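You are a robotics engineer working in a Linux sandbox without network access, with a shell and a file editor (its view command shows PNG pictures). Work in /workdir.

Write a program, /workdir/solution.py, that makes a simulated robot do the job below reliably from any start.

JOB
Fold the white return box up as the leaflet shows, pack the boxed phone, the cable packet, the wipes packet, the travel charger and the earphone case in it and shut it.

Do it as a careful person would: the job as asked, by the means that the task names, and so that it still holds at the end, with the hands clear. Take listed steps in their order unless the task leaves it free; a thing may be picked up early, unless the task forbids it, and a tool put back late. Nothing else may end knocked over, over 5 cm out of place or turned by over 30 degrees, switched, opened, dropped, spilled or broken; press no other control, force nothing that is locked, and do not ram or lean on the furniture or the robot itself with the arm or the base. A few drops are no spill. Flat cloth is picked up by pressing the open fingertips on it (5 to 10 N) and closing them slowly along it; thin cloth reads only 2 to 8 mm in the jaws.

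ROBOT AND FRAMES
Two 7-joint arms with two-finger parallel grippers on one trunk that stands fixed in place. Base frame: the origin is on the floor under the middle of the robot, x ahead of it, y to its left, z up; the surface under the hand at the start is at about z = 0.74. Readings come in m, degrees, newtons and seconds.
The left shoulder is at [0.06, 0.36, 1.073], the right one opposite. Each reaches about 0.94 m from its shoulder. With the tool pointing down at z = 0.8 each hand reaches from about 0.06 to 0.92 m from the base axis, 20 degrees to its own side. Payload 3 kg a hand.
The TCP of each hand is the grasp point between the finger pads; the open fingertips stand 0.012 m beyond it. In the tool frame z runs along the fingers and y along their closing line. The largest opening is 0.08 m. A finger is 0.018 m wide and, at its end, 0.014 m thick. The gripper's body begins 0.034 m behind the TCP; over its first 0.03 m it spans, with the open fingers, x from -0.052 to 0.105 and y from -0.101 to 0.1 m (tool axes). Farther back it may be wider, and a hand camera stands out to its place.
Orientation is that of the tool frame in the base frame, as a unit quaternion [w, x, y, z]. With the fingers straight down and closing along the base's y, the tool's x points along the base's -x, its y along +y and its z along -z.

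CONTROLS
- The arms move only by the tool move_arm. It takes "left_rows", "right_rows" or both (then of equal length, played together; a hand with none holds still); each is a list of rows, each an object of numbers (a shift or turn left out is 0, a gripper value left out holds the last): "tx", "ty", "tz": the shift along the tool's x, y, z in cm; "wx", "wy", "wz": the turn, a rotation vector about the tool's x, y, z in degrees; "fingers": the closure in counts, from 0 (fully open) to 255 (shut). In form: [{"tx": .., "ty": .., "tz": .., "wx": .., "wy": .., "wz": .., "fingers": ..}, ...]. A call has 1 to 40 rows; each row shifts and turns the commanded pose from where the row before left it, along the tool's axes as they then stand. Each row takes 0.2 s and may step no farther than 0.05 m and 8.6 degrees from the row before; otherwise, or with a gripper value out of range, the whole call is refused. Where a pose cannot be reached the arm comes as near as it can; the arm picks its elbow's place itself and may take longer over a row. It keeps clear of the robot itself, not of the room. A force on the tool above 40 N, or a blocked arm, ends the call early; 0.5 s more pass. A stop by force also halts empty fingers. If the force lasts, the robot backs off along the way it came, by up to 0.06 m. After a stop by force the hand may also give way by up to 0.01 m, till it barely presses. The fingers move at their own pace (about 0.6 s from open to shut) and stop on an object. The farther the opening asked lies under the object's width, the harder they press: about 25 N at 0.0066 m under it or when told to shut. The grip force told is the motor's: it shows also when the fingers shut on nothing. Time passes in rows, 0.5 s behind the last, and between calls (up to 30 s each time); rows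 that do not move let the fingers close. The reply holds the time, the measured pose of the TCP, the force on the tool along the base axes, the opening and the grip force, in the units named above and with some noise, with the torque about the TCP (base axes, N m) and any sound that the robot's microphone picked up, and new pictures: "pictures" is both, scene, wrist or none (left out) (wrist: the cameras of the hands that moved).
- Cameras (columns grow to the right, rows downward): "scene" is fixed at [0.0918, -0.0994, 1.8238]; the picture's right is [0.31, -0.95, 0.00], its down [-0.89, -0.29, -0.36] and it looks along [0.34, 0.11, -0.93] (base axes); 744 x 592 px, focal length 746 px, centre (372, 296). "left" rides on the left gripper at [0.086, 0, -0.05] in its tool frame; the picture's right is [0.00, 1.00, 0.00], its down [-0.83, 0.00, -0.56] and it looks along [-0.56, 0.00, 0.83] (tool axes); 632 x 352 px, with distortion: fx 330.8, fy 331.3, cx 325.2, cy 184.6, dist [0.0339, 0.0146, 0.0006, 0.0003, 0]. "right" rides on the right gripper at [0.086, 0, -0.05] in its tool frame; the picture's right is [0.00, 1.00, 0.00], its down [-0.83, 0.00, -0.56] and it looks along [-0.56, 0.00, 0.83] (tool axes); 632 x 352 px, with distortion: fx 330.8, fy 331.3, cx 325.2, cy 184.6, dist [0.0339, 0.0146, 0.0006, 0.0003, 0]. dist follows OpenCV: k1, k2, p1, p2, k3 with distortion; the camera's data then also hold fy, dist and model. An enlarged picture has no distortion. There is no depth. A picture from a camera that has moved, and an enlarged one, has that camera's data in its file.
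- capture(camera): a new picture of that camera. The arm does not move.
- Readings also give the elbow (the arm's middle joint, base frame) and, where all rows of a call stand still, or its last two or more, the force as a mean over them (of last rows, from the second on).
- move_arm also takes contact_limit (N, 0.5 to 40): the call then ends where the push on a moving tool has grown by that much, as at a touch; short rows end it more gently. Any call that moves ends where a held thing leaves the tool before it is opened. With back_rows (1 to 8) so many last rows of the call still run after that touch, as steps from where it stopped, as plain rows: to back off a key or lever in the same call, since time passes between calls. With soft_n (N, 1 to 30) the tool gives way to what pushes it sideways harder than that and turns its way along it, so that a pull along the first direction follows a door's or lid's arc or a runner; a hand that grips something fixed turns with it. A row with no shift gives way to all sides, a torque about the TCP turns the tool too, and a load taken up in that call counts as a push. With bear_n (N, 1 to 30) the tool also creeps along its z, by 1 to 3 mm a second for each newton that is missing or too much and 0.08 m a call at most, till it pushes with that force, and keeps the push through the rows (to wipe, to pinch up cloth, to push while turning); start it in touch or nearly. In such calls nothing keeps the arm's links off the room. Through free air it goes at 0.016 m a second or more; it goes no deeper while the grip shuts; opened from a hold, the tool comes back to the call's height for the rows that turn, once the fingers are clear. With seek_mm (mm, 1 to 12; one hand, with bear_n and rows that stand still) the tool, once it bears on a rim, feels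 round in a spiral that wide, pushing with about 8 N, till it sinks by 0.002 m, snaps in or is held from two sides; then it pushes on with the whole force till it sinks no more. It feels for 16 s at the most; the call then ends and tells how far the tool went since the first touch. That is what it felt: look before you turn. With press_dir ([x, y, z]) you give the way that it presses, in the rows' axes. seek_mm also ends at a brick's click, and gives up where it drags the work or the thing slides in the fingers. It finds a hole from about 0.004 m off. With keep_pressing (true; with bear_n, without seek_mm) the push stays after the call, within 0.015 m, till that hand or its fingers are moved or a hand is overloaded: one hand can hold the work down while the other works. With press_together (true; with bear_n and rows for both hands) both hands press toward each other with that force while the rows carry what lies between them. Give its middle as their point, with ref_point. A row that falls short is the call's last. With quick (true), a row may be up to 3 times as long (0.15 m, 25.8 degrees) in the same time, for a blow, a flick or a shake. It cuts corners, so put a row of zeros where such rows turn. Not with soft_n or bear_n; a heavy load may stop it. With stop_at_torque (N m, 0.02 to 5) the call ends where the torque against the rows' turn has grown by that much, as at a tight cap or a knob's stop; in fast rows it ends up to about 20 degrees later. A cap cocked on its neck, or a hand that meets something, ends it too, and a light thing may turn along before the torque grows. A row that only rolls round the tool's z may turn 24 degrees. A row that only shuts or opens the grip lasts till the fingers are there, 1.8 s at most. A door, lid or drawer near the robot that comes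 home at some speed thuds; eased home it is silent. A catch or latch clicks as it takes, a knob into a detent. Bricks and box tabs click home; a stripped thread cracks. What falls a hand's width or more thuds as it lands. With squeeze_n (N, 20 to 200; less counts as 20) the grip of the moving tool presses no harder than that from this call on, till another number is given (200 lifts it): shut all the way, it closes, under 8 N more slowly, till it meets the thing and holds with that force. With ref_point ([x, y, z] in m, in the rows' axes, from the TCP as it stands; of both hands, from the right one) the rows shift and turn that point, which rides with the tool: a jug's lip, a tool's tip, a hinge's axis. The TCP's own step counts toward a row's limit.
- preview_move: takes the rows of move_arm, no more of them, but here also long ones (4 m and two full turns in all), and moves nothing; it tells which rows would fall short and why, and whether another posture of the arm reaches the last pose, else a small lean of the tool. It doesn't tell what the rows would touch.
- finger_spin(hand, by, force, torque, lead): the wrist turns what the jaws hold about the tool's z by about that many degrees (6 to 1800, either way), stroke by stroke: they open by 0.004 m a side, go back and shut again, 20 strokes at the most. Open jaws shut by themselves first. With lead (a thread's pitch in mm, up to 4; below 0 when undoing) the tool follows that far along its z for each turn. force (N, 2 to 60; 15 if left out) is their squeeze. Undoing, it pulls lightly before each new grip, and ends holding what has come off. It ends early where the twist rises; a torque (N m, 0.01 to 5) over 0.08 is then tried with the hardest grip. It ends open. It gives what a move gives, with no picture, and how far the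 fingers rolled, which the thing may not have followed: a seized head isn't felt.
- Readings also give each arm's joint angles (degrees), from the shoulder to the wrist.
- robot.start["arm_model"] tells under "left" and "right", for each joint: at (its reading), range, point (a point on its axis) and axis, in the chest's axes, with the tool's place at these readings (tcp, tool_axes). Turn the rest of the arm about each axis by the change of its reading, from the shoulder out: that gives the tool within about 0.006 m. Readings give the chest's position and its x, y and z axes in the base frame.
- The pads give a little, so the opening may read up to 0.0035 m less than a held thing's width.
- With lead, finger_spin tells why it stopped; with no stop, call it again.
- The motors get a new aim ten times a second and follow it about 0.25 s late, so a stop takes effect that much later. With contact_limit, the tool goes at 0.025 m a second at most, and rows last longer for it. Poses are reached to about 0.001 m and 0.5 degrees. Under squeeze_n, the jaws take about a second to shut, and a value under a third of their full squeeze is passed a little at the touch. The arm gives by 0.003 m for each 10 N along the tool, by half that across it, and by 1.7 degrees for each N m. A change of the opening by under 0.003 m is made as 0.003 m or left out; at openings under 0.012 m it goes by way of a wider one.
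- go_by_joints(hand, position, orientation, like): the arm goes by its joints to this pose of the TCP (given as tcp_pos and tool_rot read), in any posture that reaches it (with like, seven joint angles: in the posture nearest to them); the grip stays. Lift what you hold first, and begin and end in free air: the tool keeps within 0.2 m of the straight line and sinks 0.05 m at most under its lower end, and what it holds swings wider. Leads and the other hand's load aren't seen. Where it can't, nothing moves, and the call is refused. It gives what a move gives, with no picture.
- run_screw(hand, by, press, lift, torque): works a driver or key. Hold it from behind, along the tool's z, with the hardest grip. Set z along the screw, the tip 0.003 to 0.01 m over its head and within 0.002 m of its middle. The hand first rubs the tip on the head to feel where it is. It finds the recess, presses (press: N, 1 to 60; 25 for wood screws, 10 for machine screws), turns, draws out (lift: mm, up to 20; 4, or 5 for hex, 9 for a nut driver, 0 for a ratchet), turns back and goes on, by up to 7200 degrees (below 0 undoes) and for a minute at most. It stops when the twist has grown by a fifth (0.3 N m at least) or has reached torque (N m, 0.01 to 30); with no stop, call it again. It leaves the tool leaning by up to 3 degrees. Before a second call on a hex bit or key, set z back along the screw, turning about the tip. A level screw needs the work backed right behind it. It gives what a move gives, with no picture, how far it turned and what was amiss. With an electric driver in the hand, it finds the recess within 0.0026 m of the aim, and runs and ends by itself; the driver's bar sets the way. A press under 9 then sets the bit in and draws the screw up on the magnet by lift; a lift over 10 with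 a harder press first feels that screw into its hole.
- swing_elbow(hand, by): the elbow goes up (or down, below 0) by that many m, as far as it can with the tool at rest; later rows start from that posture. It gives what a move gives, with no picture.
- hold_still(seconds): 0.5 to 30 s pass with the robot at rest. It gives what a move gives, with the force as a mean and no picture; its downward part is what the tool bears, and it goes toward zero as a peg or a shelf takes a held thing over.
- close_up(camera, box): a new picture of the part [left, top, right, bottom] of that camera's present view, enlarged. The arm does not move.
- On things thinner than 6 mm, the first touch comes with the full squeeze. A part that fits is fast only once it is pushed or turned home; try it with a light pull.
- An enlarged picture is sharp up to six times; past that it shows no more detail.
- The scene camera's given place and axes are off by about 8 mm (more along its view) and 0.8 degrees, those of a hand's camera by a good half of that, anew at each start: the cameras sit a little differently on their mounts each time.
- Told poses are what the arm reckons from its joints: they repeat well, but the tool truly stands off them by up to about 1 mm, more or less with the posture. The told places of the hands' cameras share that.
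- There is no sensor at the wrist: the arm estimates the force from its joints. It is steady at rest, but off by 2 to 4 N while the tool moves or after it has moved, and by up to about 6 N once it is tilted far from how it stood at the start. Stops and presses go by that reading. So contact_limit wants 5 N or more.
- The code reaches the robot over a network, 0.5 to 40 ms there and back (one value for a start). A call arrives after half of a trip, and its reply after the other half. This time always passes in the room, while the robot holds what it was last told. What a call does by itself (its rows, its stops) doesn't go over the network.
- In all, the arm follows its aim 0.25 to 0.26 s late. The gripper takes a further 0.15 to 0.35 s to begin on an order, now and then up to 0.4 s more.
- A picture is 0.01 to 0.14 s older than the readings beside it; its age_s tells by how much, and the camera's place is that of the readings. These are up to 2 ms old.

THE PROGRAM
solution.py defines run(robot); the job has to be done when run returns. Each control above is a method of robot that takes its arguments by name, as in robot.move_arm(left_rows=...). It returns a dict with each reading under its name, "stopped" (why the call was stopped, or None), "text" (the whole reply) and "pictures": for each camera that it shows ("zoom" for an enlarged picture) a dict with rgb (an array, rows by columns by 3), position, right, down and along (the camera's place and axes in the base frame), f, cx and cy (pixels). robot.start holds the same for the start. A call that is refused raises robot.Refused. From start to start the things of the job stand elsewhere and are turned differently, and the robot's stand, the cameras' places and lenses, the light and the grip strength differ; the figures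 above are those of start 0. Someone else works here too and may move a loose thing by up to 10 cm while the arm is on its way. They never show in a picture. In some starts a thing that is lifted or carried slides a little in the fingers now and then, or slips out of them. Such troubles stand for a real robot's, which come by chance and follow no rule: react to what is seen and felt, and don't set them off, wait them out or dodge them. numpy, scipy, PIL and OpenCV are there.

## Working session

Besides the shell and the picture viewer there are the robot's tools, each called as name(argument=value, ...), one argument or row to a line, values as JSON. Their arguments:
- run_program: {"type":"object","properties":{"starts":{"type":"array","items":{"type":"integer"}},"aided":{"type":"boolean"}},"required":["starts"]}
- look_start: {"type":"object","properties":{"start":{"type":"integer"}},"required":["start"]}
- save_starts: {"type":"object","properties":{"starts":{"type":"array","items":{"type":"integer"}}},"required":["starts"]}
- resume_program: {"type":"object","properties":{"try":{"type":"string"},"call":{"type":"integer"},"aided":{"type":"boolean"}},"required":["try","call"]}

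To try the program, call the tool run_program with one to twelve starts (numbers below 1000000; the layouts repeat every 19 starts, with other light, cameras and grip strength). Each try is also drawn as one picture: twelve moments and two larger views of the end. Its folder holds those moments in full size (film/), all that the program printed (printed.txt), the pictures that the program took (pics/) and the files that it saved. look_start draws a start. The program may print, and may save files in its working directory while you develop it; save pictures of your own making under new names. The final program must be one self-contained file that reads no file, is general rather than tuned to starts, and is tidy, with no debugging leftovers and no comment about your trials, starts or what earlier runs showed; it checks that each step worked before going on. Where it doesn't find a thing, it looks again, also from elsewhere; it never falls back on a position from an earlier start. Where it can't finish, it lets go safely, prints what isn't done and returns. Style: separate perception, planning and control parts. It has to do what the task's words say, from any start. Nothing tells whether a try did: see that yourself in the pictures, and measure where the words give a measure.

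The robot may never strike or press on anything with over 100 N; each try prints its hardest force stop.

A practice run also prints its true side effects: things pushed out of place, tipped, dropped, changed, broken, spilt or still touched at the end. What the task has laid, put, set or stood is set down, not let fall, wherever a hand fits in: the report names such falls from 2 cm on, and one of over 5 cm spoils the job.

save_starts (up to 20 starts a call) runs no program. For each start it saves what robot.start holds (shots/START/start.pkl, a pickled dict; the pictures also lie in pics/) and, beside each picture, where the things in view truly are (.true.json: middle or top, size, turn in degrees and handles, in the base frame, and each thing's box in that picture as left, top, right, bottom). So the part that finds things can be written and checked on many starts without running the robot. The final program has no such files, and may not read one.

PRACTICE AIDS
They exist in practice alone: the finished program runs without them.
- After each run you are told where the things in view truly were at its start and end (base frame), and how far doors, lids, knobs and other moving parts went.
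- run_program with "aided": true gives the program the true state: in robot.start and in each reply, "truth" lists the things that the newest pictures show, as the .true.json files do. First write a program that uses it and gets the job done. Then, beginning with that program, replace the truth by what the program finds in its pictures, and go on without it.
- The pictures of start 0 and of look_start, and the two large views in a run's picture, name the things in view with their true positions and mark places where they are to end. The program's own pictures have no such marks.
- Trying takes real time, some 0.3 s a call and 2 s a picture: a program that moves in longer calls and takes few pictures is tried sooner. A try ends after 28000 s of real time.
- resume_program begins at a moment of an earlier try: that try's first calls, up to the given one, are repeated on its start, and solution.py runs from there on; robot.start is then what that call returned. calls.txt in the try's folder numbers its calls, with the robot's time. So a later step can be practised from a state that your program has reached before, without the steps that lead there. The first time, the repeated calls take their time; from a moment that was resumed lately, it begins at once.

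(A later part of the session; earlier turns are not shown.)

```bash
cd /workdir/dev; cat src/3_see.py
```

```text
# ======================================================================================
# Perception
# ======================================================================================

class View:
    """A picture with its camera, put right by what is known of how that camera sits on its mount."""

    def __init__(self, picture, camera, opening=None):
        self.camera = camera
        self.rgb = picture['rgb'].astype(np.float32)
        self.told = np.array(picture['position']), np.column_stack([picture[k] for k in ('right', 'down', 'along')])
        self.focal = vec(picture['f'], picture.get('fy', picture['f']))
        self.centre = vec(picture['cx'], picture['cy']) - 0.5
        self.dist = np.array(picture.get('dist', np.zeros(5)), float)
        self.correct(np.zeros(6))
        self.usable = np.zeros(self.rgb.shape[:2], np.uint8)
        self.usable[2:-2, 2:-2] = 1
        if opening is not None:
            self.hide_fingers(opening)
        log = np.log(cv2.GaussianBlur(self.rgb, (0, 0), 0.7) + 4)
        red, green, blue = np.moveaxis(log, -1, 0)
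        self.colour = np.dstack([red - blue, green - (red + blue) / 2, log.mean(-1)])
        self.tint = self.board = self.brown = None
        self.table_edge = -np.inf

    def correct(self, mount):
        """Apply a shift (m) and a turn (degrees), both in the camera's own axes."""
        position, axes = self.told
        self.position, self.axes = position + axes @ mount[:3], axes @ from_rotvec(mount[3:])

    def balance(self, table_colour):
        """Sort the pixels into board and brown (the table and the board's cut edges)."""
        self.tint = self.colour - table_colour.astype(np.float32)
        warmth, green = self.tint[..., 0], np.abs(self.tint[..., 1])
        self.board = (np.abs(warmth - BOARD_WARMTH) < 0.21) & (green < 0.12) & (self.tint[..., 2] > -0.45)
        self.brown = (warmth > -0.23) & (warmth < 0.55) & (green < 0.16)

    def hide_fingers(self, opening):
        for k in (1, -1):
            corners = [(x, k * (opening / 2 + y), z) for x in (-0.014, 0.016)
                       for y, z in ((-0.004, 0.016), (0.018, 0.016), (-0.004, -0.015), (0.03, -0.015))]
            in_camera = (np.array(corners) - CAMERA_ON_TOOL[0]) @ CAMERA_ON_TOOL[1]
            self.hide(self.project(in_camera @ self.told[1].T + self.told[0]))

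    def hide_arm(self, posture, pose):
        """Mark the pixels that the other arm may cover."""
        centres = np.concatenate([posture.balls(), pose.tip_corners(), pose.tip_corners() - 0.02 * pose.axes[:, 2]])
        for centre, radius in zip(centres, np.append(BALL_RADII + 0.01, [0.018] * 8)):
            if (centre - self.position) @ self.axes[:, 2] > radius + 0.005:
                self.hide(self.project(centre + radius * BALL))

    def hide_box(self, box, point):
        """Mark the pixels of the panels that stand between the camera and a point."""
        for name, (axes, shift) in box.placements().items():
            if ((self.position - shift) @ axes[:, 2]) * ((point - shift) @ axes[:, 2]) < 0:
                corners = np.array([(*corner, z) for corner in PANELS[name].outline for z in (0, BOARD)])
                self.hide(self.project(corners @ axes.T + shift))

    def hide(self, pixels):
        cv2.fillConvexPoly(self.usable, cv2.convexHull(np.clip(pixels, -3000, 3000).astype(np.int32)), 0)

    def pinhole(self, points):
        local = (points - self.position) @ self.axes
        return local[..., :2] / np.maximum(local[..., 2:], 0.005) * self.focal + self.centre

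    def project(self, points):
        x, y = np.moveaxis(np.clip((self.pinhole(points) - self.centre) / self.focal, -3, 3), -1, 0)
        k1, k2, p1, p2, _ = self.dist
        r2 = x * x + y * y
        gain = 1 + r2 * (k1 + k2 * r2)
        return np.stack([x * gain + 2 * p1 * x * y + p2 * (r2 + 2 * x * x),
                         y * gain + 2 * p2 * x * y + p1 * (r2 + 2 * y * y)], -1) * self.focal + self.centre

    def ground(self, pixels, height=0.0):
        """Where the rays through pixels meet the plane at this height over the table."""
        flat = (np.asarray(pixels, float).reshape(-1, 1, 2) - self.centre) / self.focal
        flat = cv2.undistortPoints(flat, np.eye(3), self.dist).reshape(-1, 2)
        rays = np.column_stack([flat, np.ones(len(flat))]) @ self.axes.T
        return self.position + rays * ((TABLE_Z + height - self.position[2]) / np.minimum(rays[:, 2], -0.02))[:, None]

    def at(self, image, pixels):
        """An image's nearest values at pixels; those of its border beyond it."""
        rows, columns = image.shape[:2]
        u, v = np.moveaxis(np.rint(pixels).astype(np.int32), -1, 0)
        return image[np.clip(v, 0, rows - 1), np.clip(u, 0, columns - 1)]

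    def between(self, image, pixels):
        """An image's values at a two-dimensional array of pixels, interpolated."""
        return cv2.remap(image, pixels.astype(np.float32), None, cv2.INTER_LINEAR, borderMode=cv2.BORDER_REPLICATE)


BALL = np.array([unit(v) for v in itertools.product((-1, 0, 1), repeat=3) if any(v)])


def ground_grid(x0, x1, y0, y1, step):
    return np.stack(np.meshgrid(np.arange(x0, x1, step), np.arange(y0, y1, step), [TABLE_Z], indexing='ij'), -1)[:, :, 0]


def table_colour(views):
    """The table's colour as one camera sees it: the commonest warm colour ahead of the robot."""
    samples = []
    for view in views:
        pixels = view.project(ground_grid(0.4, 0.95, -0.55, 0.45, 0.006))
        samples.append(view.at(view.colour, pixels)[view.at(view.usable, pixels) > 0])
    samples = np.concatenate(samples)
    samples = samples[(samples[:, 0] > np.percentile(samples[:, 0], 88) - 0.15) & (np.abs(samples[:, 1]) < 0.15)]
    return np.median(samples, 0)


def best_frame(views, on, off, xs, ys, yaws):
    """Of a grid of frames, the one that best puts the points `on` on board and the points `off` on brown."""
    step, low = 0.004, vec(0.1, -0.9)
    grid = ground_grid(low[0], 1.3, low[1], 0.8, step)
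    points, signs = np.concatenate([on, off]), np.repeat([1 / len(on), -1 / len(off)], [len(on), len(off)])
    scores = np.zeros((len(yaws), len(xs), len(ys)))
    for view in views:
        pixels = view.project(grid)
        evidence = view.at((view.board * 1.0 - view.brown) * view.usable, pixels).astype(np.float32)
        evidence = cv2.GaussianBlur(evidence, (0, 0), 1)
        foot, height = view.position[:2], view.position[2] - TABLE_Z
        for i, yaw in enumerate(yaws):
            for point, sign in zip(points @ turn(UP, yaw).T, signs):
                cells = [(foot[a] + (values + point[a] - foot[a]) * height / (height - point[2]) - low[a]) / step
                         for a, values in enumerate((xs, ys))]
                rows, columns = (np.clip(np.rint(c).astype(int), 0, n - 1) for c, n in zip(cells, evidence.shape))
                scores[i] += sign * evidence[rows][:, columns]
    i, j, k = np.unravel_index(scores.argmax(), scores.shape)
    return Frame(xs[j], ys[k], yaws[i])


# ---- the box: its rim is followed in the pictures, where board meets brown ----

Rim = namedtuple('Rim', 'panel flat place outward along on_table')
Trace = namedtuple('Trace', 'view panel flat pixel normal offset')


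def panel_depths(placed, origin, targets):
    """For rays from a point through targets: how far beyond its target each meets each panel (inf: not at all)."""
    rays = targets - origin
    lengths = np.linalg.norm(rays, axis=1)
    depths = np.full((len(targets), len(PANELS)), np.inf)
    for i, (name, (axes, shift)) in enumerate(placed.items()):
        start, ways = (origin - shift) @ axes, rays @ axes
        share = (BOARD / 2 - start[2]) / np.where(np.abs(ways[:, 2]) < 1e-9, 1e-9, ways[:, 2])
        hit = (outside(start + ways * share[:, None], PANELS[name].outline) < 0.3 * MM) & (share > 0)
        depths[hit, i] = ((share - 1) * lengths)[hit]
    return depths


def visible_rim(eye, box, panels=PANELS):
    """The points of the box's rim that should show board on one side and brown on the other, seen from `eye`."""
    placed = box.placements()
    parts = []
    for i, name in enumerate(PANELS):
        axes, shift = placed[name]
        points, normals, hinges = RIMS[name]
        sight = (eye - shift) @ axes - points
        sight /= np.linalg.norm(sight, axis=1)[:, None]
        flat = points + UP * np.sign(sight[:, 2:]) * BOARD / 2
        cut = np.array([h is None for h in hinges])
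        bent = np.array([h is not None and abs(box.fold(h)) > 30 for h in hinges])
        keep = (np.abs(sight[:, 2]) > 0.2) & (cut | bent) & (name in panels)
        shows_cut = cut & ((sight * normals).sum(1) > 0.4)
        parts.append([a[keep] for a in (np.full(len(flat), i), flat, flat @ axes.T + shift, normals @ axes.T,
                                        np.cross(UP, normals) @ axes.T, shows_cut)])
    panel, flat, place, outward, along, shows_cut = (np.concatenate(a) for a in zip(*parts))
    rows = np.arange(len(panel))
    inner, outer = (panel_depths(placed, eye, place + outward * d) for d in (-2.5 * MM, 4 * MM))
    inner[rows, panel] = outer[rows, panel] = np.inf
    on_table = np.isinf(outer).all(1)
    keep = (inner.min(1) > 0) & (on_table | (shows_cut & (outer.min(1) > 3 * MM)))
    return Rim(*(a[keep] for a in (panel, flat, place, outward, along, on_table)))


def trace_rim(view, box, reach, panels=PANELS):
    """Look for the rim within `reach` of where it should be; `offset` is how far out it lies (nan: not found)."""
    rim = visible_rim(view.position, box, panels)
    pixel = view.project(rim.place)
    seen = view.at(view.usable, pixel) > 0
    rim, pixel = Rim(*(a[seen] for a in rim)), pixel[seen]
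    if not seen.any():
        return Trace(view, rim.panel, rim.flat, pixel, pixel, np.zeros(0))
    along, outward = (view.project(rim.place + way * MM) - pixel for way in (rim.along, rim.outward))
    normal = along[:, ::-1] * (1, -1) / np.linalg.norm(along, axis=1)[:, None]
    normal *= np.sign((normal * outward).sum(1))[:, None]
    scale = view.focal[0] / ((rim.place - view.position) @ view.axes[:, 2])
    half = int(np.clip(reach * scale.max(), 2, 40)) + 6
    steps = np.arange(-half, half + 1)
    line = pixel[:, None] + normal[:, None] * steps[:, None]
    board, brown, usable = (view.at(image, line) > 0 for image in (view.board, view.brown, view.usable))

    def shifted(a, by):
        return np.roll(a, -by, 1)

    light, over_floor = view.at(view.colour[..., 2], line), view.ground(pixel)[:, :1] < view.table_edge + 4 * MM
    brown |= over_floor & rim.on_table[:, None] & (np.abs(light - shifted(light, -3)) > 0.15)
    change = ~shifted(brown, -1) & brown & shifted(board, -3) & shifted(board, -4) & shifted(usable, -4)
    change &= shifted(usable, 2) & (shifted(brown, 1) | ~rim.on_table[:, None])
    change &= (np.abs(steps) <= half - 5) & (np.abs(steps - 0.5) <= reach * scale[:, None] + 1.5)
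    at = np.where(change, np.abs(steps - 0.5), 1e9).argmin(1).clip(5, 2 * half - 5)
    colours = view.between(view.rgb, line)[np.arange(len(at))[:, None], at[:, None] + np.arange(-4, 2)]
    contrast = colours[:, 0] - colours[:, -1]
    share = ((colours - colours[:, -1:]) * contrast[:, None]).sum(2) / ((contrast ** 2).sum(1)[:, None] + 1)
    found = np.where(change.any(1), steps[at] - 4.5 + share.clip(0, 1).sum(1), np.nan)
    return Trace(view, rim.panel, rim.flat, pixel + normal * found[:, None], normal, found / scale)


def rim_errors(trace, placed):
    """How far, in pixels, the model's rim lies from the one that was found."""
    found = ~np.isnan(trace.offset)
    axes, shifts = (np.array(a)[trace.panel[found]] for a in zip(*placed.values()))
    pixel = trace.view.project(np.einsum('nij,nj->ni', axes, trace.flat[found]) + shifts)
    return ((pixel - trace.pixel[found]) * trace.normal[found]).sum(1)


def fit_box(views, box, reaches, folds=(), panels=PANELS, mounts=None, anchor=None):
    """Refine the box's frame and the named folds; with `mounts`, also how the cameras sit (changed in place).

    The frame stays at `anchor` in the ways in which the pictures do not speak against it.
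    """
    def tempered(error, soft):
        return np.sign(error) * soft * np.sqrt(np.log1p((error / soft) ** 2))

    cameras = list(mounts or ())
    spread = np.concatenate([[0.02, 0.02, 5], [2.5] * len(folds), [0.005, 0.005, 0.005, 0.6, 0.6, 0.6] * len(cameras)])
    start = np.concatenate([box.frame, [box.fold(name) for name in folds], np.zeros(6 * len(cameras))])
    now = np.concatenate([np.zeros(3 + len(folds))] + [mounts[camera] for camera in cameras]) / spread

    def apply(change):
        values = start + change * spread
        for camera, mount in zip(cameras, values[3 + len(folds):].reshape(-1, 6)):
            mounts[camera] = mount
            for view in views:
                if view.camera == camera:
                    view.correct(mount)
        return Box(Frame(*values[:3]), {**box.folds, **dict(zip(folds, values[3:]))})

    for reach in reaches:
        traces = [trace_rim(view, apply(now), reach, panels) for view in views]
        soft = max(0.6, reach / (3 * MM))

        def errors(change):
            placed = apply(change).placements()
            error = np.concatenate([rim_errors(trace, placed) for trace in traces])
            drift = np.subtract((start + change * spread)[:3], anchor) / (0.6 * MM, 0.6 * MM, 0.2) if anchor else []
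            return np.concatenate([tempered(error, soft), change, tempered(np.array(drift), 2.5)])

        now = least_squares(errors, now, max_nfev=12, xtol=1e-4, ftol=1e-4).x
    return apply(now)


def support(views, box, panels=PANELS, reach=1.5 * MM):
    """How many rim points the pictures bear out, and how many they should show."""
    offsets = np.concatenate([trace_rim(view, box, reach, panels).offset for view in views])
    return int((np.abs(offsets) <= reach).sum()), len(offsets)


def scan_folds(views, box, spans, panels):
    """The box with some folds at the angles, within their spans, which the pictures of these panels bear out best.

    Angles near the expected ones are tried first. None if the pictures bear out no angle of a wide span.
    """
    def score(guess):
        found, due = support(views, guess, panels, 2.5 * MM)
        return found - 0.3 * (due - found) - 0.05 * sum(abs(guess.fold(name) - box.fold(name)) for name in spans)

    for spread, share in ((10, 0.6), (180, 0.35)):
        grid = [np.arange(max(low, box.fold(name) - spread), min(high, box.fold(name) + spread) + 1, 2)
                for name, (low, high) in spans.items()]
        best = max((box.folded(dict(zip(spans, angles))) for angles in itertools.product(*grid)), key=score)
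        found, due = support(views, best, panels, 2.5 * MM)
        if found > max(7, share * due):
            return best
    return box if all(high - low < 30 for low, high in spans.values()) else None


def board_share(views, box, panel):
    """How much of a panel, where the model has it, shows as board."""
    points = box.points([panel])[len(RIMS[panel][0]):]
    seen = [view.at(view.board, pixels)[view.at(view.usable, pixels) > 0] for view in views for pixels in [view.project(points)]]
    return np.concatenate([[False], *seen]).mean()


def search_box(views, box, xs, ys, yaws):
    """The box at the frame, of a grid, that fits the pictures best."""
    rim = visible_rim(np.mean([view.position for view in views], 0), box)
    picked = np.flatnonzero(rim.on_table)[::3]
    on, off = (box.frame.from_base(rim.place[picked] + rim.outward[picked] * d) for d in (-8 * MM, 8 * MM))
    return box.moved(best_frame(views, on, off, xs, ys, yaws))


def locate_box(views, box, spans=None):
    """The box near where it was, or None. The folds in `spans` may lie anywhere between their two angles."""
    spans = spans or {}
    sure, loose = set(PANELS) - family(*spans), [name for name in box.folds if name not in (*spans, 'top')]
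    chains = [('front', 'inner'), ('back', 'lid')]
    chains += [(name,) for name in PANELS if name not in sum(chains, ())]
    groups = [group for group in ([name for name in chain if name in spans] for chain in chains) if group]
    for far in (False, True):
        guess, anchor, reaches = box, box.frame, (8 * MM, 3 * MM)
        if far:
            x, y, yaw = box.frame
            shifts = np.arange(-0.13, 0.13, 0.005)
            guess = search_box(views, box, x + shifts, y + shifts, yaw + np.arange(-45, 46, 2))
            anchor, reaches = None, (16 * MM, *reaches)
        guess = fit_box(views, guess, reaches, [name for name in loose if name in sure], sure, anchor=anchor)
        for i, names in enumerate(groups):
            panels = family(*names) - family(*sum(groups[i + 1:], []))
            guess = guess and scan_folds(views, guess, {name: spans[name] for name in names}, panels)
        if guess:
            guess = guess.folded({name: box.fold(name) for name in loose})
            guess = fit_box(views, guess, (3 * MM, 2 * MM), [*spans, *loose], anchor=anchor)
            found, due = support(views, guess)
            if found > max(25, 0.4 * due):
                return guess.folded({name: box.fold(name) for name in loose})
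    return None


# ---- the table and the leaflet ----

def find_room(views):
    step = 0.004
    grid = ground_grid(0.15, 1.1, -0.95, 0.8, step)
    brown = np.any([view.at(view.brown * view.usable, view.project(grid)) for view in views], 0)
    brown = cv2.morphologyEx(brown.astype(np.uint8), cv2.MORPH_OPEN, np.ones((3, 3), np.uint8))
    _, labels, stats, _ = cv2.connectedComponentsWithStats(brown)
    brown = (brown > 0) & (stats[labels, cv2.CC_STAT_AREA] > 0.01 / step ** 2)
    if not brown.any():
        raise Failed('the table is not in sight')
    xs, ys = grid[:, 0, 0], grid[0, :, 1]
    rows, columns = brown[brown.any(1)], brown[:, brown.any(0)]
    near = np.percentile(xs[columns.argmax(0)], 20)
    right = np.percentile(ys[rows.argmax(1)], 30)
    left = np.percentile(ys[::-1][rows[:, ::-1].argmax(1)], 70)
    across = np.linspace(-0.2, 0.2, 21)
    paper = [(0.008, y, 0) for y in across]
    bare = [(-0.008, y, 0) for y in across] + [(0.004, k * y, 0) for k in (1, -1) for y in (0.22, 0.23, 0.24)]
    leaflet = best_frame(views, np.array(paper), np.array(bare), np.arange(near + 0.34, near + 0.65, step),
                         np.arange(-0.45, 0.35, step), np.arange(-16, 16.1, 1))
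    return Room(near, right, left, leaflet)


# ---- the things: a rounded block is fitted to each blob of the right colour ----

Sighting = namedtuple('Sighting', 'frame level misfit whole')
WAYS = np.column_stack(cos_sin(np.arange(0, 360, 10)))


def fit_thing(view, thing, outline, level, fallen):
    """Fit the thing to how far a blob's outline reaches in each direction.

    It lies flat at this level over the table, unless it has `fallen`: then it may lie higher, and tilted.
    """
    tips = outline[(outline @ WAYS.T).argmax(0)]
    reach = (tips * WAYS).sum(1) + 0.5
    cut = view.at(cv2.erode(view.usable, np.ones((7, 7), np.uint8)), tips) == 0
    core, middle = thing.core(), UP * (level + thing.size[2] / 2)

    def errors(values):
        x, y, yaw, blur, *perch = values
        points = core @ from_rotvec([*perch[1:], 0]).T + UP * perch[0] * MM if perch else core
        points = Frame(x, y, yaw).to_base(points + middle)
        scale = view.focal[0] / np.maximum((points - view.position) @ view.axes[:, 2], 0.01)
        error = (view.project(points) @ WAYS.T + thing.edge * scale[:, None]).max(0) - blur - reach
        return np.append(np.where(cut, np.minimum(error, 0), error) / scale.mean() / MM, [2 * blur, *np.divide(perch, 12)])

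    def fit(starts):
        return min((least_squares(errors, start, x_scale=[MM, MM, 2, 1, 2, 4, 4][:len(start)], loss='soft_l1', max_nfev=25)
                    for start in starts), key=lambda fit: fit.cost)

    x, y, _ = view.ground(outline, middle[2]).mean(0)
    best = fit([x, y, yaw, 0] for yaw in (0, 45, 90, 135))
    if fallen:
        perched = fit([*best.x[:3], 0, 10, a, b] for a in (-15, 15) for b in (-15, 15))
        if perched.cost < best.cost / 2 and perched.x[4] > 3:
            best, level = perched, level + perched.x[4] * MM
    return Sighting(Frame(*best.x[:3]), level, np.abs(best.fun).sum() / max(1, (~cut).sum()) * MM, 1 - cut.mean())


def sight_thing(view, name, allowed, level=0.0, fallen=False):
    """The best sighting of the thing at a place that is `allowed`, or None."""
    thing = THINGS[name]
    contours, sightings = [], []
    for test in thing.tests:
        mask = test(*np.moveaxis(view.tint, -1, 0)) * view.usable
        mask = cv2.morphologyEx(mask, cv2.MORPH_CLOSE, np.ones((3, 3), np.uint8))
        mask = cv2.morphologyEx(mask, cv2.MORPH_OPEN, np.ones((3, 3), np.uint8))
        contours += cv2.findContours(mask, cv2.RETR_EXTERNAL, cv2.CHAIN_APPROX_NONE)[0]
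    for contour in contours:
        hull = cv2.convexHull(contour)
        if cv2.contourArea(contour) < max(60, 0.55 * cv2.contourArea(hull)):
            continue
        ground = view.ground(hull, level + thing.size[2])
        share = cv2.contourArea(ground[:, :2].astype(np.float32)) / np.prod(thing.size[:2])
        if 0.3 < share < 3 and allowed(ground.mean(0)):
            sightings.append(fit_thing(view, thing, hull[:, 0].astype(float), level, fallen))
    sightings = [s for s in sightings if s.misfit < 2.5 * MM and s.whole > 0.3]
    return min(sightings, key=lambda s: s.misfit / s.whole, default=None)


def lies_at(view, name, frame, level):
    """Whether the thing's colour shows all over where its top should be."""
    thing = THINGS[name]
    top = frame.origin + UP * (level + thing.size[2])
    pixels = view.project(np.linspace(top, thing.points(frame) + UP * level, 8)[2:-1].reshape(-1, 3))
    pixels = pixels[view.at(view.usable, pixels) > 0]
    return len(pixels) > 100 and thing.tests[0](*view.at(view.tint, pixels).T).mean() > 0.7


class Eyes:
    """The two hand cameras, with what has been learnt of their mounts and their colours."""

    def __init__(self, arms):
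        self.arms = arms
        self.mounts = {hand: np.zeros(6) for hand in HANDS}
        self.table, self.table_edge = {}, -np.inf

    def view(self, hand):
        view = View(self.arms.picture(hand), hand, self.arms.pose(hand).opening)
        view.correct(self.mounts[hand])
        view.table_edge = self.table_edge
        view.hide_arm(self.arms.posture(OTHER[hand]), self.arms.pose(OTHER[hand]))
        if hand in self.table:
            view.balance(self.table[hand])
        return view

    def learn_colours(self, views):
        for hand in HANDS:
            self.table[hand] = table_colour([view for view in views if view.camera == hand])
        for view in views:
            view.balance(self.table[view.camera])

    def find_blank(self, views):
        """The flat blank, wherever it lies on the table, or None. The cameras' mounts are fitted along."""
        box = search_box(views, Box(Frame(0.55, 0, 0), {}), np.arange(0.3, 0.9, 0.008), np.arange(-0.4, 0.35, 0.008),
                         np.arange(0, 360, 3.0))
        box = fit_box(views, box, (12 * MM, 5 * MM, 2 * MM), mounts=self.mounts)
        found, due = support(views, box, reach=3 * MM)
        return box if found > max(100, 0.4 * due) else None

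    def calibrate(self, views, box):
        """Fit the cameras' mounts to views of the flat blank from several sides; None if they do not agree."""
        box = fit_box(views, box, (12 * MM, 5 * MM, 2 * MM, 1.5 * MM), mounts=self.mounts)
        shares = [np.divide(*np.add(support([view], box, reach=3 * MM), 10)) for view in views]
        return box if min(shares) > 0.35 else None
```

```bash
cd /workdir/dev; cat src/7_fold.py; cat src/5_arms.py
```

```text
# ======================================================================================
# Control: folding and shutting the box
# ======================================================================================

CREASE_TIME = 6  # seconds that a fold is kept over-bent, so that it springs back less
PINCH_WIDTHS = 9.55, 9.7, 9.4, 9.55, 10.1, 9.1  # mm between the jaws at which the tabs may meet their slots
SHUT = {'back': 90, 'lid': 90, 'flap': 90}
LOCKED = {'front': 90, 'top': 87, 'inner': 93, ('side', 1): 89, ('side', -1): 89}


class Folder(Worker):
    """The steps of the leaflet."""

    def fold_until(self, name, angle, spot, action, expected):
        """Work on a panel, with the box held down at a spot, until it rests at this angle or beyond."""
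        def attempt():
            hand = self.hold(spot)
            if not done():
                self.expected = expected
                action(hand)
                self.watch(hand)
                self.look(hand)

        def done():
            return self.box.fold(name) >= angle

        self.insist('folding the %s' % (name if isinstance(name, str) else name[0]), attempt, done, 5)

    def lift(self, name, edge, spot, angle=9):
        """Raise a flat panel off the table by pressing a finger's pad against its edge."""
        def pad_end(hand):
            pose = self.here(hand)
            point = pose.position + pose.axes @ vec(0, np.sign(pose.axes[:, 1] @ edge.out) * OPEN / 2, TIP)
            return (point - edge.hinge) @ edge.out - edge.width, point[2]

        def action(hand):
            way_in = [edge.pad(edge.width + 7 * MM, z * MM) for z in (50, 20, 8, 3, 0, -1.5)]
            self.approach(hand, way_in + edge.lift(0, 0, 0, 52))
            self.go(hand, way_in[:2])
            self.go(hand, way_in[2:])
            table, before, depth = pad_end(hand)[1], self.felt(hand) @ edge.out, 2.5 * MM
            self.go(hand, [edge.pad(edge.width + d * MM, table - z * MM) for d, z in ((3, 1), (1, 1.5), (-1, 2))]
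                    + [edge.pad(edge.width - depth, table - 2.5 * MM)])
            for _ in range(4):
                slack, force = pad_end(hand)[0], self.felt(hand) @ edge.out - before
                squeeze = slack + depth
                more = (17.5 - force) / np.clip(force / max(squeeze, 0.5 * MM), 1800, 7000)
                if force > 11:
                    break
                depth += min(more, 3 * MM)
                self.go(hand, [edge.pad(edge.width - depth, table - 2.5 * MM)])
            arc = edge.lift(np.clip(slack, -5 * MM, 4 * MM), np.clip(squeeze + more, 2 * MM, 11 * MM), table, 52)
            self.go(hand, arc + [edge.pad(edge.width + 7 * MM, edge.width / 2 + 0.03, 0)])

        self.fold_until(name, angle, spot, action, {name: 20})

    def bend(self, name, edge, spot, top, angle):
        """Push a raised panel over to `top` from outside, so that it springs back to `angle` or beyond."""
        def action(hand):
            start = np.clip(self.box.fold(name), 8, 70) + 2
            first = edge.bend(start).shifted(edge.out * 7 * MM)
            arc = [edge.bend(a) for a in (*np.linspace(start, top - 20, 10), *np.linspace(top - 15, top, 6))]
            self.approach(hand, [first] + arc)
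            self.go(hand, [first])
            self.go(hand, arc)
            self.arms.wait(CREASE_TIME)
            self.go(hand, [edge.bend(a) for a in np.linspace(top, 55, 5)] + [edge.bend(55).shifted(UP * 0.04)])
            self.box = self.box.folded({ear: -15 for ear in family(name) - {name}})

        self.fold_until(name, angle, spot, action, {name: angle + 4})

    def fold_sides(self):
        sides = int(self.near[0]), -int(self.near[0])
        for k in sides:
            self.lift(('side', k), side_edge(k, -0.065), ON_FLOOR)
        for k in sides[::-1]:
            self.bend(('side', k), side_edge(k, 0.02), ON_LID, 160, 84)

    def fold_ears(self, end, spot):
        def action(hand):
            cramped = self.box.frame.to_base(k * 0.1 * X)[0] < 0.45
            way_in, pinch, way_out = ear_paths(k, end, np.clip(self.box.fold(name) - 15, -15, 50), cramped)
            self.approach(hand, way_in)
            self.go(hand, way_in[:2])
            self.go(hand, way_in[2:], step=0.01)
            self.go(hand, [pinch])
            self.arms.wait(CREASE_TIME)
            self.go(hand, way_in[-1:])
            self.go(hand, way_out)

        for k in int(self.near[0]), -int(self.near[0]):
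            name = 'ear', k, end
            self.fold_until(name, 80, spot, action, {name: 90})

    def raise_front_wall(self):
        def action(hand):
            way_in, carry, way_back = front_paths(self.near)
            self.approach(hand, way_in + carry)
            self.go(hand, [way_in[0].shifted(UP * 0.02)])
            self.go(hand, way_in)
            self.go(hand, [STILL.opened(0)], squeeze_n=30)
            self.go(hand, carry)
            self.arms.wait(3)
            self.go(hand, way_back + [STILL.opened(0.05)])
            self.box = self.box.folded({'top': 5})

        self.lift('inner', inner_edge(self.near), ON_REAR_FLOOR)
        self.fold_until('front', 30, ON_REAR_FLOOR, action, {'front': 45, 'inner': 28})

    def lock_front_wall(self):
        """Roll the inner wall over the ears, pinch the two walls until the tabs are over their slots, and press."""
        def squeeze(hand, poses, **options):
            self.arms.attempt({hand: self.in_base(poses)}, **options)

        def seat(hand, clicks):
            aim = vec(0, -0.079, 0.016)
            for _ in range(8):
                squeeze(hand, [Pose(aim)], step=2 * MM)
                self.arms.wait(1)
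                if self.arms.clicks >= clicks:
                    return True
                force = self.felt(hand)
                aim = aim + vec(force[0] / 6000, 0, -np.clip((35 - np.linalg.norm(force)) / 3000, 0, 3 * MM))
            return False

        def action(hand):
            path = (reroll_path if self.box.fold('top') > 30 else roll_path)(self.near)
            clicks, give = self.arms.clicks + 2, 1.35 * MM
            self.approach(hand, path)
            self.go(hand, path[:2])
            self.go(hand, path[2:-13], squeeze_n=35)
            self.box = self.box.folded({'top': 35})
            self.go(hand, path[-13:])
            self.arms.wait(3)
            for width in np.array(PINCH_WIDTHS) * MM:
                for _ in range(3):
                    squeeze(hand, [Pose(vec(0, -0.078, 0.029), None, 0.015)] + [STILL] * 3)
                    squeeze(hand, [Pose(vec(0, -0.079, 0.022), None, width - give)] + [STILL] * 6)
                    error = self.arms.pose(hand).opening - width
                    if abs(error) < 0.36 * MM:
                        break
                    give += 0.5 * np.clip(error, -MM, MM)
                if seat(hand, clicks):
                    self.box, self.expected = self.box.folded(LOCKED), {}
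                    break
            self.go(hand, [STILL.opened(0.04), STILL, STILL])

        self.fold_until('front', LOCKED['front'], ON_LID, action, {'front': 50, 'inner': 75})

    def raise_lid(self):
        """Stand the back wall and the lid up, with the flap's raised edge as the handle."""
        def action(hand):
            path = stand_path(self.box, 92)
            self.approach(hand, path)
            self.go(hand, path)
            self.arms.wait(1)
            self.go(hand, path[:-6:-1] + [path[-5].shifted(Y * 0.12)])

        self.lift('flap', flap_edge(self.near), ON_LID_HINGE, 15)
        self.fold_until('back', 12, ON_WALL_LEANING, action, {'back': 21, 'lid': 10})

    def push_out(self):
        """Push the tray away from the robot, if the wings are to be folded farther out."""
        def distance():
            return wings_frame(self.room, self.box.frame).x - self.box.frame.x

        def action():
            self.inspect()
            self.retire(self.lid_hand)
            path = push_path(self.near, distance())
            self.approach(self.front_hand, path)
            self.go(self.front_hand, path[:1])
            self.go(self.front_hand, path[1:], step=6 * MM)
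            self.box = self.box.moved(self.box.frame._replace(x=self.box.frame.x + distance()))
            self.inspect()

        self.insist('pushing the box out', action, lambda: self.box.frame.x > 0.47 or distance() < 0.01)

    def fold_lid_rims(self):
        self.push_out()
        for k in int(self.near[0]), -int(self.near[0]):
            self.lift(('wing', k), wing_edge(k, 0.226), ON_LID_ROOT)
            self.bend(('wing', k), wing_edge(k, 0.253), ON_LID_ROOT, 152, 81)
        self.bend('flap', flap_edge(Y), ON_LID_ROOT, 108, 54)

    def crease_lid(self):
        """Stand the lid up and bend it forward, so that it stays half raised."""
        hand = self.hold(ON_WALL_LEANING)
        path = stand_path(self.box, 90) + crease_path((90, lid) for lid in np.linspace(5, 43, 7))
        self.approach(hand, path)
        self.expected = {'back': 33, 'lid': 19}
        self.go(hand, path)
        self.arms.wait(3)
        self.go(hand, crease_path([(90, 35), (90, 25), (75, 22), (60, 22), (45, 20), (30, 20)]))
        self.go(hand, [self.here(hand).shifted(vec(0, 0.04, 0.04))])
        self.watch(hand)
        self.look(hand)

    def tuck_lid(self):
        """Lower the lid with one hand while the other bends the flap in behind the front wall."""
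        front, hand, near = self.front_hand, self.hold(ON_WALL_LEANING), self.near
        back, lid = min(30, self.box.fold('back')), self.box.fold('lid')
        swing = [on_lid(near, b, max(lid, 15 + b / 6), 0.135, 35) for b in np.linspace(back, 90, 8)]
        swing += [on_lid(near, 90, *values) for values in ((36, 0.12, 36), (41, 0.1, 40), (45, 0.085, 45))]
        first = swing[0].shifted(Y * 0.03)
        self.approach(hand, [first] + swing + [caliper(near, lid) for lid in (50, 93, 50)] + swing[-1:])
        self.go(hand, [first.shifted(UP * 0.04), first])
        self.expected = {'back': 36, 'lid': 45}
        self.go(hand, swing)
        self.held = None
        self.go(front, [self.here(front).shifted(by * MM) for by in (UP * 3, vec(0, -30, 8))]
                + [Pose(vec(0, -0.14, 0.11), None, 0.06)])
        self.go(hand, [caliper(near, 50).shifted(Y * 4 * MM), caliper(near, 56)], step=0.01)
        self.go(front, [on_flap(56, 55).shifted(vec(0, -0.02, 0.012)), on_flap(56, 55)])
        folds = [(56, flap) for flap in (60, 70, 80, 90, 98, 105, 105)]
        folds += [(58, 107), (60, 108), (63, 108), (66, 108), (66, 108), (69, 108), (72, 107), (75, 106), (75, 106)]
        away = [on_flap(75, 106).shifted(by * MM) for by in (vec(0, -4, 0), vec(0, -38, 10))]
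        self.arms.move({front: self.in_base([on_flap(*pair) for pair in folds] + away),
                        hand: self.in_base([caliper(near, lid) for lid in [*(pair[0] for pair in folds), 77, 79]])})
        self.go(hand, [caliper(near, lid) for lid in (85, 90, 93)], step=3 * MM)
        self.arms.wait(CREASE_TIME)
        self.go(hand, [caliper(near, 93).shifted(vec(0, 3, 5) * MM)])
        self.go(hand, [self.here(hand).at_height(0.15)])
        self.check_shut()

    def check_shut(self):
        """See from the front that the lid has stayed down."""
        self.arms.wait(3)
        self.watch(self.front_hand)
        views = [self.eyes.view(self.front_hand)]
        box = locate_box(views, self.box.folded(SHUT), {'back': (78, 98), 'lid': (78, 100)})
        if not (box and box.fold('back') + box.fold('lid') > 173 and board_share(views, box, 'lid') > 0.7):
            raise Failed('the lid has sprung open')
        self.box, self.expected = box, {}

    def shut(self):
        self.insist('creasing the lid', self.crease_lid)
        self.insist('shutting the lid', self.tuck_lid)


# ======================================================================================
# Control: the arms
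# ======================================================================================

def row_between(start, end):
    shift, twist = (end.position - start.position) @ start.axes * 100, to_rotvec(start.axes.T @ end.axes)
    row = dict(zip(('tx', 'ty', 'tz', 'wx', 'wy', 'wz'), map(float, (*shift, *twist))))
    if end.opening is not None:
        row['fingers'] = int(round(255 * (1 - np.clip(end.opening / OPEN, 0, 1))))
    return row


class Arms:
    """Moves the hands through poses in the base frame and keeps the latest readings."""

    def __init__(self, robot):
        self.robot, self.readings, self.clicks = robot, robot.start, 0
        self.aims = {hand: self.pose(hand) for hand in HANDS}

    def call(self, control, **arguments):
        try:
            reply = getattr(self.robot, control)(**arguments)
        except self.robot.Refused as refusal:
            raise Failed('%s was refused: %s' % (control, refusal))
        self.readings = {**self.readings, **reply}
        self.clicks += reply['text'].count('click')
        return reply

    def pose(self, hand):
        axes = Rotation.from_quat(np.roll(self.readings[hand + '_tool_rot'], -1)).as_matrix()
        return Pose(vec(*self.readings[hand + '_tcp_pos']), axes, self.readings[hand + '_gripper_width'])

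    def posture(self, hand):
        return Posture(hand, self.readings[hand + '_joint angles'])

    def force(self, hand):
        return vec(*self.readings[hand + '_ft_force'])

    def picture(self, hand):
        return self.call('capture', camera=hand)['pictures'][hand]

    def wait(self, seconds):
        self.call('hold_still', seconds=seconds)

    def attempt(self, ways, step=0.04, **options):
        """Move the hands together through their poses; return why they stopped early, or None."""
        poses = {hand: interpolate(hand, self.aims[hand], ways[hand], step) for hand in ways}
        count = max(map(len, poses.values()))
        for first in range(0, count, 40):
            for hand in ways:
                part = (poses[hand] + poses[hand][-1:] * count)[first:min(count, first + 40)]
                options[hand + '_rows'] = [row_between(*pair) for pair in zip([self.aims[hand]] + part, part)]
                self.aims[hand] = part[-1].opened(None)
            reply = self.call('move_arm', **options)
            reason = reply['stopped'] or ('out of reach' if 'out of reach' in reply['text'] else None)
            if reason:
                self.aims = {hand: self.pose(hand).opened(None) for hand in HANDS}
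                return reason
        return None

    def move(self, ways, step=0.04, **options):
        reason = self.attempt(ways, step, **options)
        if reason:
            raise Failed('the %s hand stopped: %s' % (' or '.join(ways), reason))

    def swing(self, way, pose):
        """Take an arm by its joints through postures, the last of which puts the hand at `pose`."""
        hand, postures = way[0].hand, joint_steps(way, 50)
        if pose.opening is not None and abs(pose.opening - self.pose(hand).opening) > 2 * MM:
            self.move({hand: [STILL.opened(pose.opening)]})
        for posture in postures:
            aim = pose if posture is postures[-1] else posture.pose()
            quaternion = np.roll(Rotation.from_matrix(aim.axes).as_quat(), 1)
            reply = self.call('go_by_joints', hand=hand, position=aim.position.tolist(),
                              orientation=quaternion.tolist(), like=posture.joints.tolist())
            self.aims[hand] = (self.pose(hand) if reply['stopped'] else aim).opened(None)
            if reply['stopped']:
                raise Failed('the %s arm stopped: %s' % (hand, reply['stopped']))
```

```bash
cd /workdir/dev; cat harness.py; cat x_drop.py; cat t_thing.py; ls ../runs 2>/dev/null | tail -5; ls .. 
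```

```text
# ================= development harness (not part of the final program) =================
import pickle, traceback, time, base64, zlib
_L = open('log.txt', 'w'); _C = open('moves.txt', 'w'); _S = {'n': 0, 'truth': {}, 'job': None, 't': 0, 'step': 0}
_LOOKS, _CHECKS = [], []
_HOLDS = {k: v for k, v in globals().items() if isinstance(v, Hold)}
def _log(*a): _L.write('%d t%.0f ' % (_S['n'], _S['t']) + ' '.join(map(str, a)) + '\n'); _L.flush()
def _where(): return '>'.join(f.name for f in traceback.extract_stack() if f.name in _NAMES and f.name not in ('go', 'run', 'move', 'attempt', 'call', 'insist', 'fold_until'))
_NAMES = {n for c in (Arms, Worker, Folder, Job, Eyes) for n in vars(c)} - {'__init__'}
_PN = {('side', 1): 'right side', ('side', -1): 'left side', 'front': 'front wall', 'top': 'wall top', 'inner': 'inner wall', 'back': 'back wall', 'lid': 'lid', 'flap': 'lid flap', ('wing', 1): 'right lid wing', ('wing', -1): 'left lid wing'}
for _k, _a in ((1, 'right'), (-1, 'left')):
    for _e, _b in ((1, 'back'), (-1, 'front')): _PN['ear', _k, _e] = _a + ' ' + _b + ' ear'
def _short(n): return n if isinstance(n, str) else n[0] + ''.join('+' if k > 0 else '-' for k in n[1:])
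def _true_fold(n):
    t = _S['truth'].get('white return box ' + _PN[n]); return t.get('now') if t else None
def _f(v, k=1, d=0): return '[' + ' '.join('%.*f' % (d, x * k) for x in v) + ']'
class _Proxy:
    def __init__(s, robot): s.robot, s.start, s.Refused = robot, robot.start, robot.Refused; s.take(robot.start)
    def take(s, r):
        _S['t'] = r.get('t', _S['t'])
        for t in r.get('truth') or []: _S['truth'][t['name']] = dict(t, n=_S['n'])
    def __getattr__(s, name):
        def f(**k):
            _S['n'] += 1
            try: r = getattr(s.robot, name)(**k)
            except s.Refused as e: _log('REFUSED', name, _where(), e); raise
            s.take(r); j = _S['job']; out = []
            if name != 'capture':
                for h in HANDS:
                    if k.get(h + '_rows') or k.get('hand') == h or name == 'hold_still':
                        p, F = np.array(r[h + '_tcp_pos']), np.array(r[h + '_ft_force'])
                        if j.box: p, F = j.box.frame.from_base(p), F @ j.box.frame.axes
                        out.append('%s %s F%s w%.1f q%s' % (h[0], _f(p, 1000, 1), _f(F), r[h + '_gripper_width'] * 1000, _f(r[h + '_joint angles'])))
                    elif j.held and h == j.holder(j.held):
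                        out.append('H%s T%s' % (_f(np.array(r[h + '_ft_force']) @ j.box.frame.axes), _f(np.array(r[h + '_ft_torque']) @ j.box.frame.axes, 1, 1)))
            heard = [l for l in r['text'].split('\n') if 'heard' in l or 'reach' in l or 'meet' in l]
            _C.write('%d t%.1f %s %s %s %s %s\n' % (_S['n'], _S['t'], name, _where(), ' | '.join(out), r['stopped'] or '', ' '.join(heard)[:200])); _C.flush()
            if r['stopped'] and 'contact_limit' not in k or heard: _log('!', _where(), r['stopped'] or '', ' '.join(heard)[:200])
            return r
        return f
def _state(j):
    return dict(n=_S['n'], step=_S['step'], mounts=j.eyes.mounts.copy(), table=j.eyes.table.copy(), room=j.room and (*j.room[:3], tuple(j.room.leaflet)),
                box=j.box and (tuple(j.box.frame), dict(j.box.folds)), held=[k for k, v in _HOLDS.items() if v is j.held], things={k: tuple(v) for k, v in j.things.items()},
                packed=list(j.packed), fallen=dict(j.fallen), aims={h: tuple(v) for h, v in j.arms.aims.items()}, expected=dict(j.expected), clicks=j.arms.clicks, truth=dict(_S['truth']))
def _restore(j, s):
    _S.update(n=s['n'], step=s['step'], truth={**s['truth'], **_S['truth']}); j.eyes.mounts.update(s['mounts']); j.eyes.table = s['table']
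    if s['room']: j.room = Room(*s['room'][:3], Frame(*s['room'][3])); j.planner = Planner(j.room); j.eyes.table_edge = j.room.near
    if s['box']: j.box = Box(Frame(*s['box'][0]), s['box'][1])
    j.held = _HOLDS[s['held'][0]] if s['held'] else None; j.things = {k: Frame(*v) for k, v in s['things'].items()}; j.packed = s['packed']; j.fallen = s.get('fallen', {})
    j.arms.aims = {h: Pose(*v) for h, v in s['aims'].items()}; j.expected = s.get('expected', {}); j.arms.clicks = s['clicks']
def _check(label):
    _CHECKS.append(dict(_state(_S['job']), label=label)); pickle.dump(_CHECKS, open('checks.pkl', 'wb'))
def _wrap(owner, name):
    def deco(fn):
        real = owner[name] if isinstance(owner, dict) else getattr(owner, name)
        new = lambda *a, **k: fn(real, *a, **k)
        owner.__setitem__(name, new) if isinstance(owner, dict) else setattr(owner, name, new)
    return deco
@_wrap(Eyes, 'view')
def _(real, s, hand):
    v = real(s, hand); v.n = _S['n']; return v
def _views(vs): return [(v.n, v.camera, _S['job'].eyes.mounts[v.camera].copy(), _S['job'].eyes.table.get(v.camera), zlib.compress(v.usable.tobytes())) for v in vs]
def _dump(rec): _LOOKS.append(dict(rec, n=_S['n'], truth=dict(_S['truth']))); pickle.dump(_LOOKS, open('looks.pkl', 'wb'))
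def _box_error(b):
    t = _S['truth'].get('white return box')
    a, c = b.placements()['floor']
    return '' if not t else 'err%s %.1f' % (_f(((c + a @ vec(0, 0, .0015) - t['centre']) @ b.frame.axes)[:2], 1000, 1), wrap(b.frame.yaw - t['yaw']))
@_wrap(globals(), 'locate_box')
def _(real, views, box, ranges=(), *a, **k):
    t0 = time.process_time(); b = real(views, box, ranges, *a, **k)
    _dump(dict(kind='box', views=_views(views), box=(tuple(box.frame), box.folds), ranges=ranges, args=(a, k), found=b and (tuple(b.frame), b.folds)))
    if not b: _log('look', _where(), 'NOT FOUND'); return b
    parts = []
    for n, v in b.folds.items():
        t = _true_fold(n) if n in _PN else None
        if n in ranges or (t is not None and abs(t - v) > 4 and _S['truth']['white return box ' + _PN[n]]['n'] > _S['n'] - 2 and not (n == 'back' and b.fold('tip'))): parts.append('%s%s %.0f/%s' % ('*' * (n in ranges), _short(n), v, '?' if t is None else '%.0f' % t))
    moved = np.linalg.norm(b.frame.origin - box.frame.origin) * 1000
    if parts or moved > 2 or 'hold' not in _where(): _log('look', _where().split('>')[-2:][0] if 'hold' not in _where() else 'hold', 'moved %.0f' % moved, _box_error(b), ' '.join(parts), 'cpu %.0f' % (time.process_time() - t0))
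    return b
@_wrap(globals(), 'sight_thing')
def _(real, view, name, allowed, height=0.0, fallen=False):
    s = real(view, name, allowed, height, fallen); t = _S['truth'].get(name); w = _where()
    if 'notice' not in w: _dump(dict(kind='thing', views=_views([view]), name=name, height=height, found=s and (tuple(s.frame), *s[1:])))
    if t:
        e = s and ((s.frame.origin - t['centre'])[:2], wrap(s.frame.yaw - t['yaw'], 180))
        if '>sight>' in w or (s and s.whole > .9 and np.abs(e[0]).max() > .006):
            _log('sight', w.replace('>sight_nearby', '').split('>')[-2], name, s and 'err%s %.1f whole %.2f lv %.0f mf %.1f' % (_f(e[0], 1000, 1), e[1], s.whole, s.level * 1000, s.misfit * 1000), 'true in box', _f(_S['job'].box.frame.from_base(np.array(t['centre'])), 1000, 1), '%.1f' % wrap(t['yaw'] - _S['job'].box.frame.yaw, 180))
    return s
@_wrap(Worker, 'insist')
def _(real, s, what, action, *a, **k):
    def act():
        _check(what); action()
    return real(s, what, act, *a, **k)
@_wrap(Job, 'put')
def _(real, s, name, tr, *a, **k):
    _log('put', name, tr.grip.hand, _f(s.things[name], 1, 2), '->', _f(tr.target, 1, 2), 'lean %.0f' % np.degrees(np.arccos(-tr.grip.pose.axes[2, 2]))); return real(s, name, tr, *a, **k)
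class _Stop(Exception): pass
_print = print
def print(*a):
    _print(*a); _log('PRINT', *a)
    if a[0].startswith('Trouble'):
        _S['troubles'] = _S.get('troubles', 0) + 1
        if _S['troubles'] > CONFIG['troubles']: raise _Stop()
@_wrap(Job, 'steps')
def _(real, j):
    _S['job'] = j; out = []
    if CONFIG['state']: _restore(j, pickle.loads(zlib.decompress(base64.b64decode(CONFIG['state']))))
    for i, (name, step) in enumerate(real(j)):
        def go(i=i, name=name, step=step):
            _S['step'] = i; _check('STEP ' + name); _log('==', name); step()
            if i == 0: _log('room', _f(j.room[:3], 1, 3), _f(j.room.leaflet, 1, 3), 'box', _f(j.box.frame, 1, 3))
            if i == 1: _log('calibrated', _box_error(j.box), 'work', _f(work_frame(j.room, j.box.frame), 1, 3))
            if name.startswith(CONFIG['until']): _S['step'] = i + 1; _check('END'); raise _Stop()
        if i >= _S['step']: out.append((name, go))
    return out
_run = run
def run(robot):
    try: _run(_Proxy(robot))
    except _Stop: pass
    except Exception: _log(traceback.format_exc())
    _log('end cpu %.0f' % time.process_time(), ' '.join('%s %.0f' % (_short(n), _true_fold(n)) for n in _PN if _true_fold(n) is not None))
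_DROPS = DROPS
_move = Arms.move
def move(self, ways, *a, **k):
    import sys
    f = sys._getframe(1)
    if f.f_code.co_name == 'put' and f.f_locals['transfer'].floor and f.f_locals['name'] in _DROPS:
        j, (hand, poses) = _S['job'], list(ways.items())[0]
        x, y, yaw = _DROPS.pop(f.f_locals['name']); at = j.box.frame.to_base(vec(x, y, 0) * MM)
        _move(self, ways); last = poses[-1]
        _move(self, {hand: [Pose(vec(*at[:2], last.position[2]), turn(UP, yaw) @ last.axes)]})
        _move(self, {hand: [STILL.opened(self.pose(hand).opening + 0.006), STILL]})
        self.move({hand: [STILL.opened(0.001)]}) if 0 else None
        self.readings[hand + '_gripper_width'] = 0.001
        raise Failed('dropped on purpose')
    return _move(self, ways, *a, **k)
Arms.move = move
import sys; sys.path.insert(0,'/workdir/dev'); runs=sys.argv[2:]; name=sys.argv[1]; sys.argv=sys.argv[:1]
from t_look import *
for run in runs:
    o=[]
    for r in looks(run,'thing'):
        t=r['truth'].get(r['name'])
        if not t or r['n']-t['n']>1 or name not in r['name']: continue
        v=views_of(run,r)[0]; px=v.project(np.array(t['centre']))
        if 30<px[0]<600 and 30<px[1]<320 and v.at(v.usable,px):
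            s=sight_thing(v,r['name'],lambda p:np.linalg.norm(p-t['centre'])<.16 and p[0]>v.table_edge-.02,r['height'])
            o.append('%d%s:'%(r['n'],'' if lies_at(v,r['name'],Frame(*t['centre'][:2],t['yaw']),r['height']) else 'NOT')+('None' if not s else '%.1f/%.0f m%.1f w%.1f'%(np.linalg.norm((s.frame.origin-t['centre'])[:2])*1000,wrap(s.frame.yaw-t['yaw'],180),s.misfit*1000,s.whole)))
    print(run,' | '.join(o))
056_start18
057_start17
058_start13
059_start13
060_start3
__pycache__
dev
pics
runs
shots
solution.py
start0
```

```bash
cd /workdir/dev; cat build.py; cat lg.sh mv.sh; cat t_grip.py; cat pv.py
```

```text
#!/usr/bin/env python3
"""build.py final | [until=NAME] [troubles=N] [resume=RUNDIR:CALL]   (build.py list RUNDIR shows checkpoints)"""
import sys,glob,pickle,zlib,base64
src=''.join(open(f).read() for f in sorted(glob.glob('/workdir/dev/src/*.py')))
a=sys.argv[1:]
def checks(r): return pickle.load(open(glob.glob(f'/workdir/runs/{r}*/checks.pkl')[0] if '_start' not in r else f'/workdir/runs/{r}/checks.pkl','rb'))
if a and a[0]=='list':
    print('; '.join('%d %s'%(c['n'],c['label']) for c in checks(a[1]))); sys.exit()
if a!=['final']:
    o=dict(x.split('=',1) for x in a); state=None
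    if 'resume' in o:
        r,n=o['resume'].split(':'); c=[c for c in checks(r) if c['n']==int(n)][-1]; print('resume',r,n,c['label'])
        state=base64.b64encode(zlib.compress(pickle.dumps(c))).decode()
    src+=open('/workdir/dev/harness.py').read()+'CONFIG = %r\n'%dict(until=o.get('until','~'),troubles=int(o.get('troubles',2)),state=state)
    if 'extra' in o: src+=open(o['extra']).read()
open('/workdir/solution.py','w').write(src); compile(src,'solution.py','exec'); print('built',len(src.splitlines()),'lines')
#!/bin/bash
# lg.sh RUN [grep-pattern]
cd /workdir/runs; sed 's/stopped in row/row/; s/(the readings.*//; s/; the commanded.*//; s/the force on the tool passed its limit at//; s/ cpu [0-3]$//' $1/log.txt | grep -v "sight notice" | grep -E "${2:-.}" | cut -c1-${3:-170}
#!/bin/bash
# mv.sh RUN FROM TO [q]
cd /workdir/runs; awk -v a=$2 -v b=$3 '$1>=a && $1<=b' $1/moves.txt | grep -v capture | sed -E 's/ (move_arm|hold_still|go_by_joints) ([a-z_<>]*>)?/ /; s/stopped in row/row/; s/\(the readings.*//; s/; the commanded.*//; s/the force on the tool passed its limit at//; s/ +$//' | if [ -z "$4" ]; then sed 's/ q\[[^]]*\]//g'; else cat; fi
import sys
from fake import *
st,name=int(sys.argv[1]),[n for n in THINGS if sys.argv[2] in n][0]
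T=util.truth(st); pl=Planner(room_of(st)); fr=Frame(*T[name]['centre'][:2],T[name]['yaw'])
for hand in sorted(HANDS,key=lambda h:-SIDE[h]*fr.y)[:1]:
    other=Posture.solve(OTHER[hand],outlook(OTHER[hand]))
    for g in grips(name,fr,hand,(1,0),0,eval(sys.argv[3])):
        p=g.at(fr); out=[]
        for poses in([p],[p.shifted(UP*HOVER),p]):
            P,m=pl.posture_for(hand,poses); out.append('%.0f %s'%(m*1000,why(pl,P,hand,poses,other)[0] if P else ('-' if Posture.solve(hand,poses[0]) else 'noik')))
        print(hand,'w%.0f'%(g.width*1000),'cam',p.axes[:2,0].round(1),'z',p.axes[:,2].round(2),out)
#!/usr/bin/env python3
# pv.py RUN cols scale CALL... (call numbers of captures; fN = film frame) -> pics/s.png
import sys; sys.path.insert(0,'/workdir/dev')
from util import *
run,cols,sc=sys.argv[1],int(sys.argv[2]),float(sys.argv[3]); ims=[]
for a in sys.argv[4:]:
    r=run
    if ':' in a: r,a=a.split(':')
    f=sorted(glob.glob(rundir(r)+'/film/*.png'))[int(a[1:])] if a[0]=='f' else picmap(r)[int(a)]
    im=np.array(Image.open(f).convert('RGB')); k=sc*632/im.shape[1]; im=cv2.resize(im,None,fx=k,fy=k,interpolation=cv2.INTER_AREA)
    cv2.putText(im,a,(3,14),0,0.5,(255,255,0),1); ims.append(im)
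sheet(ims,cols,'/workdir/pics/s.png')
```

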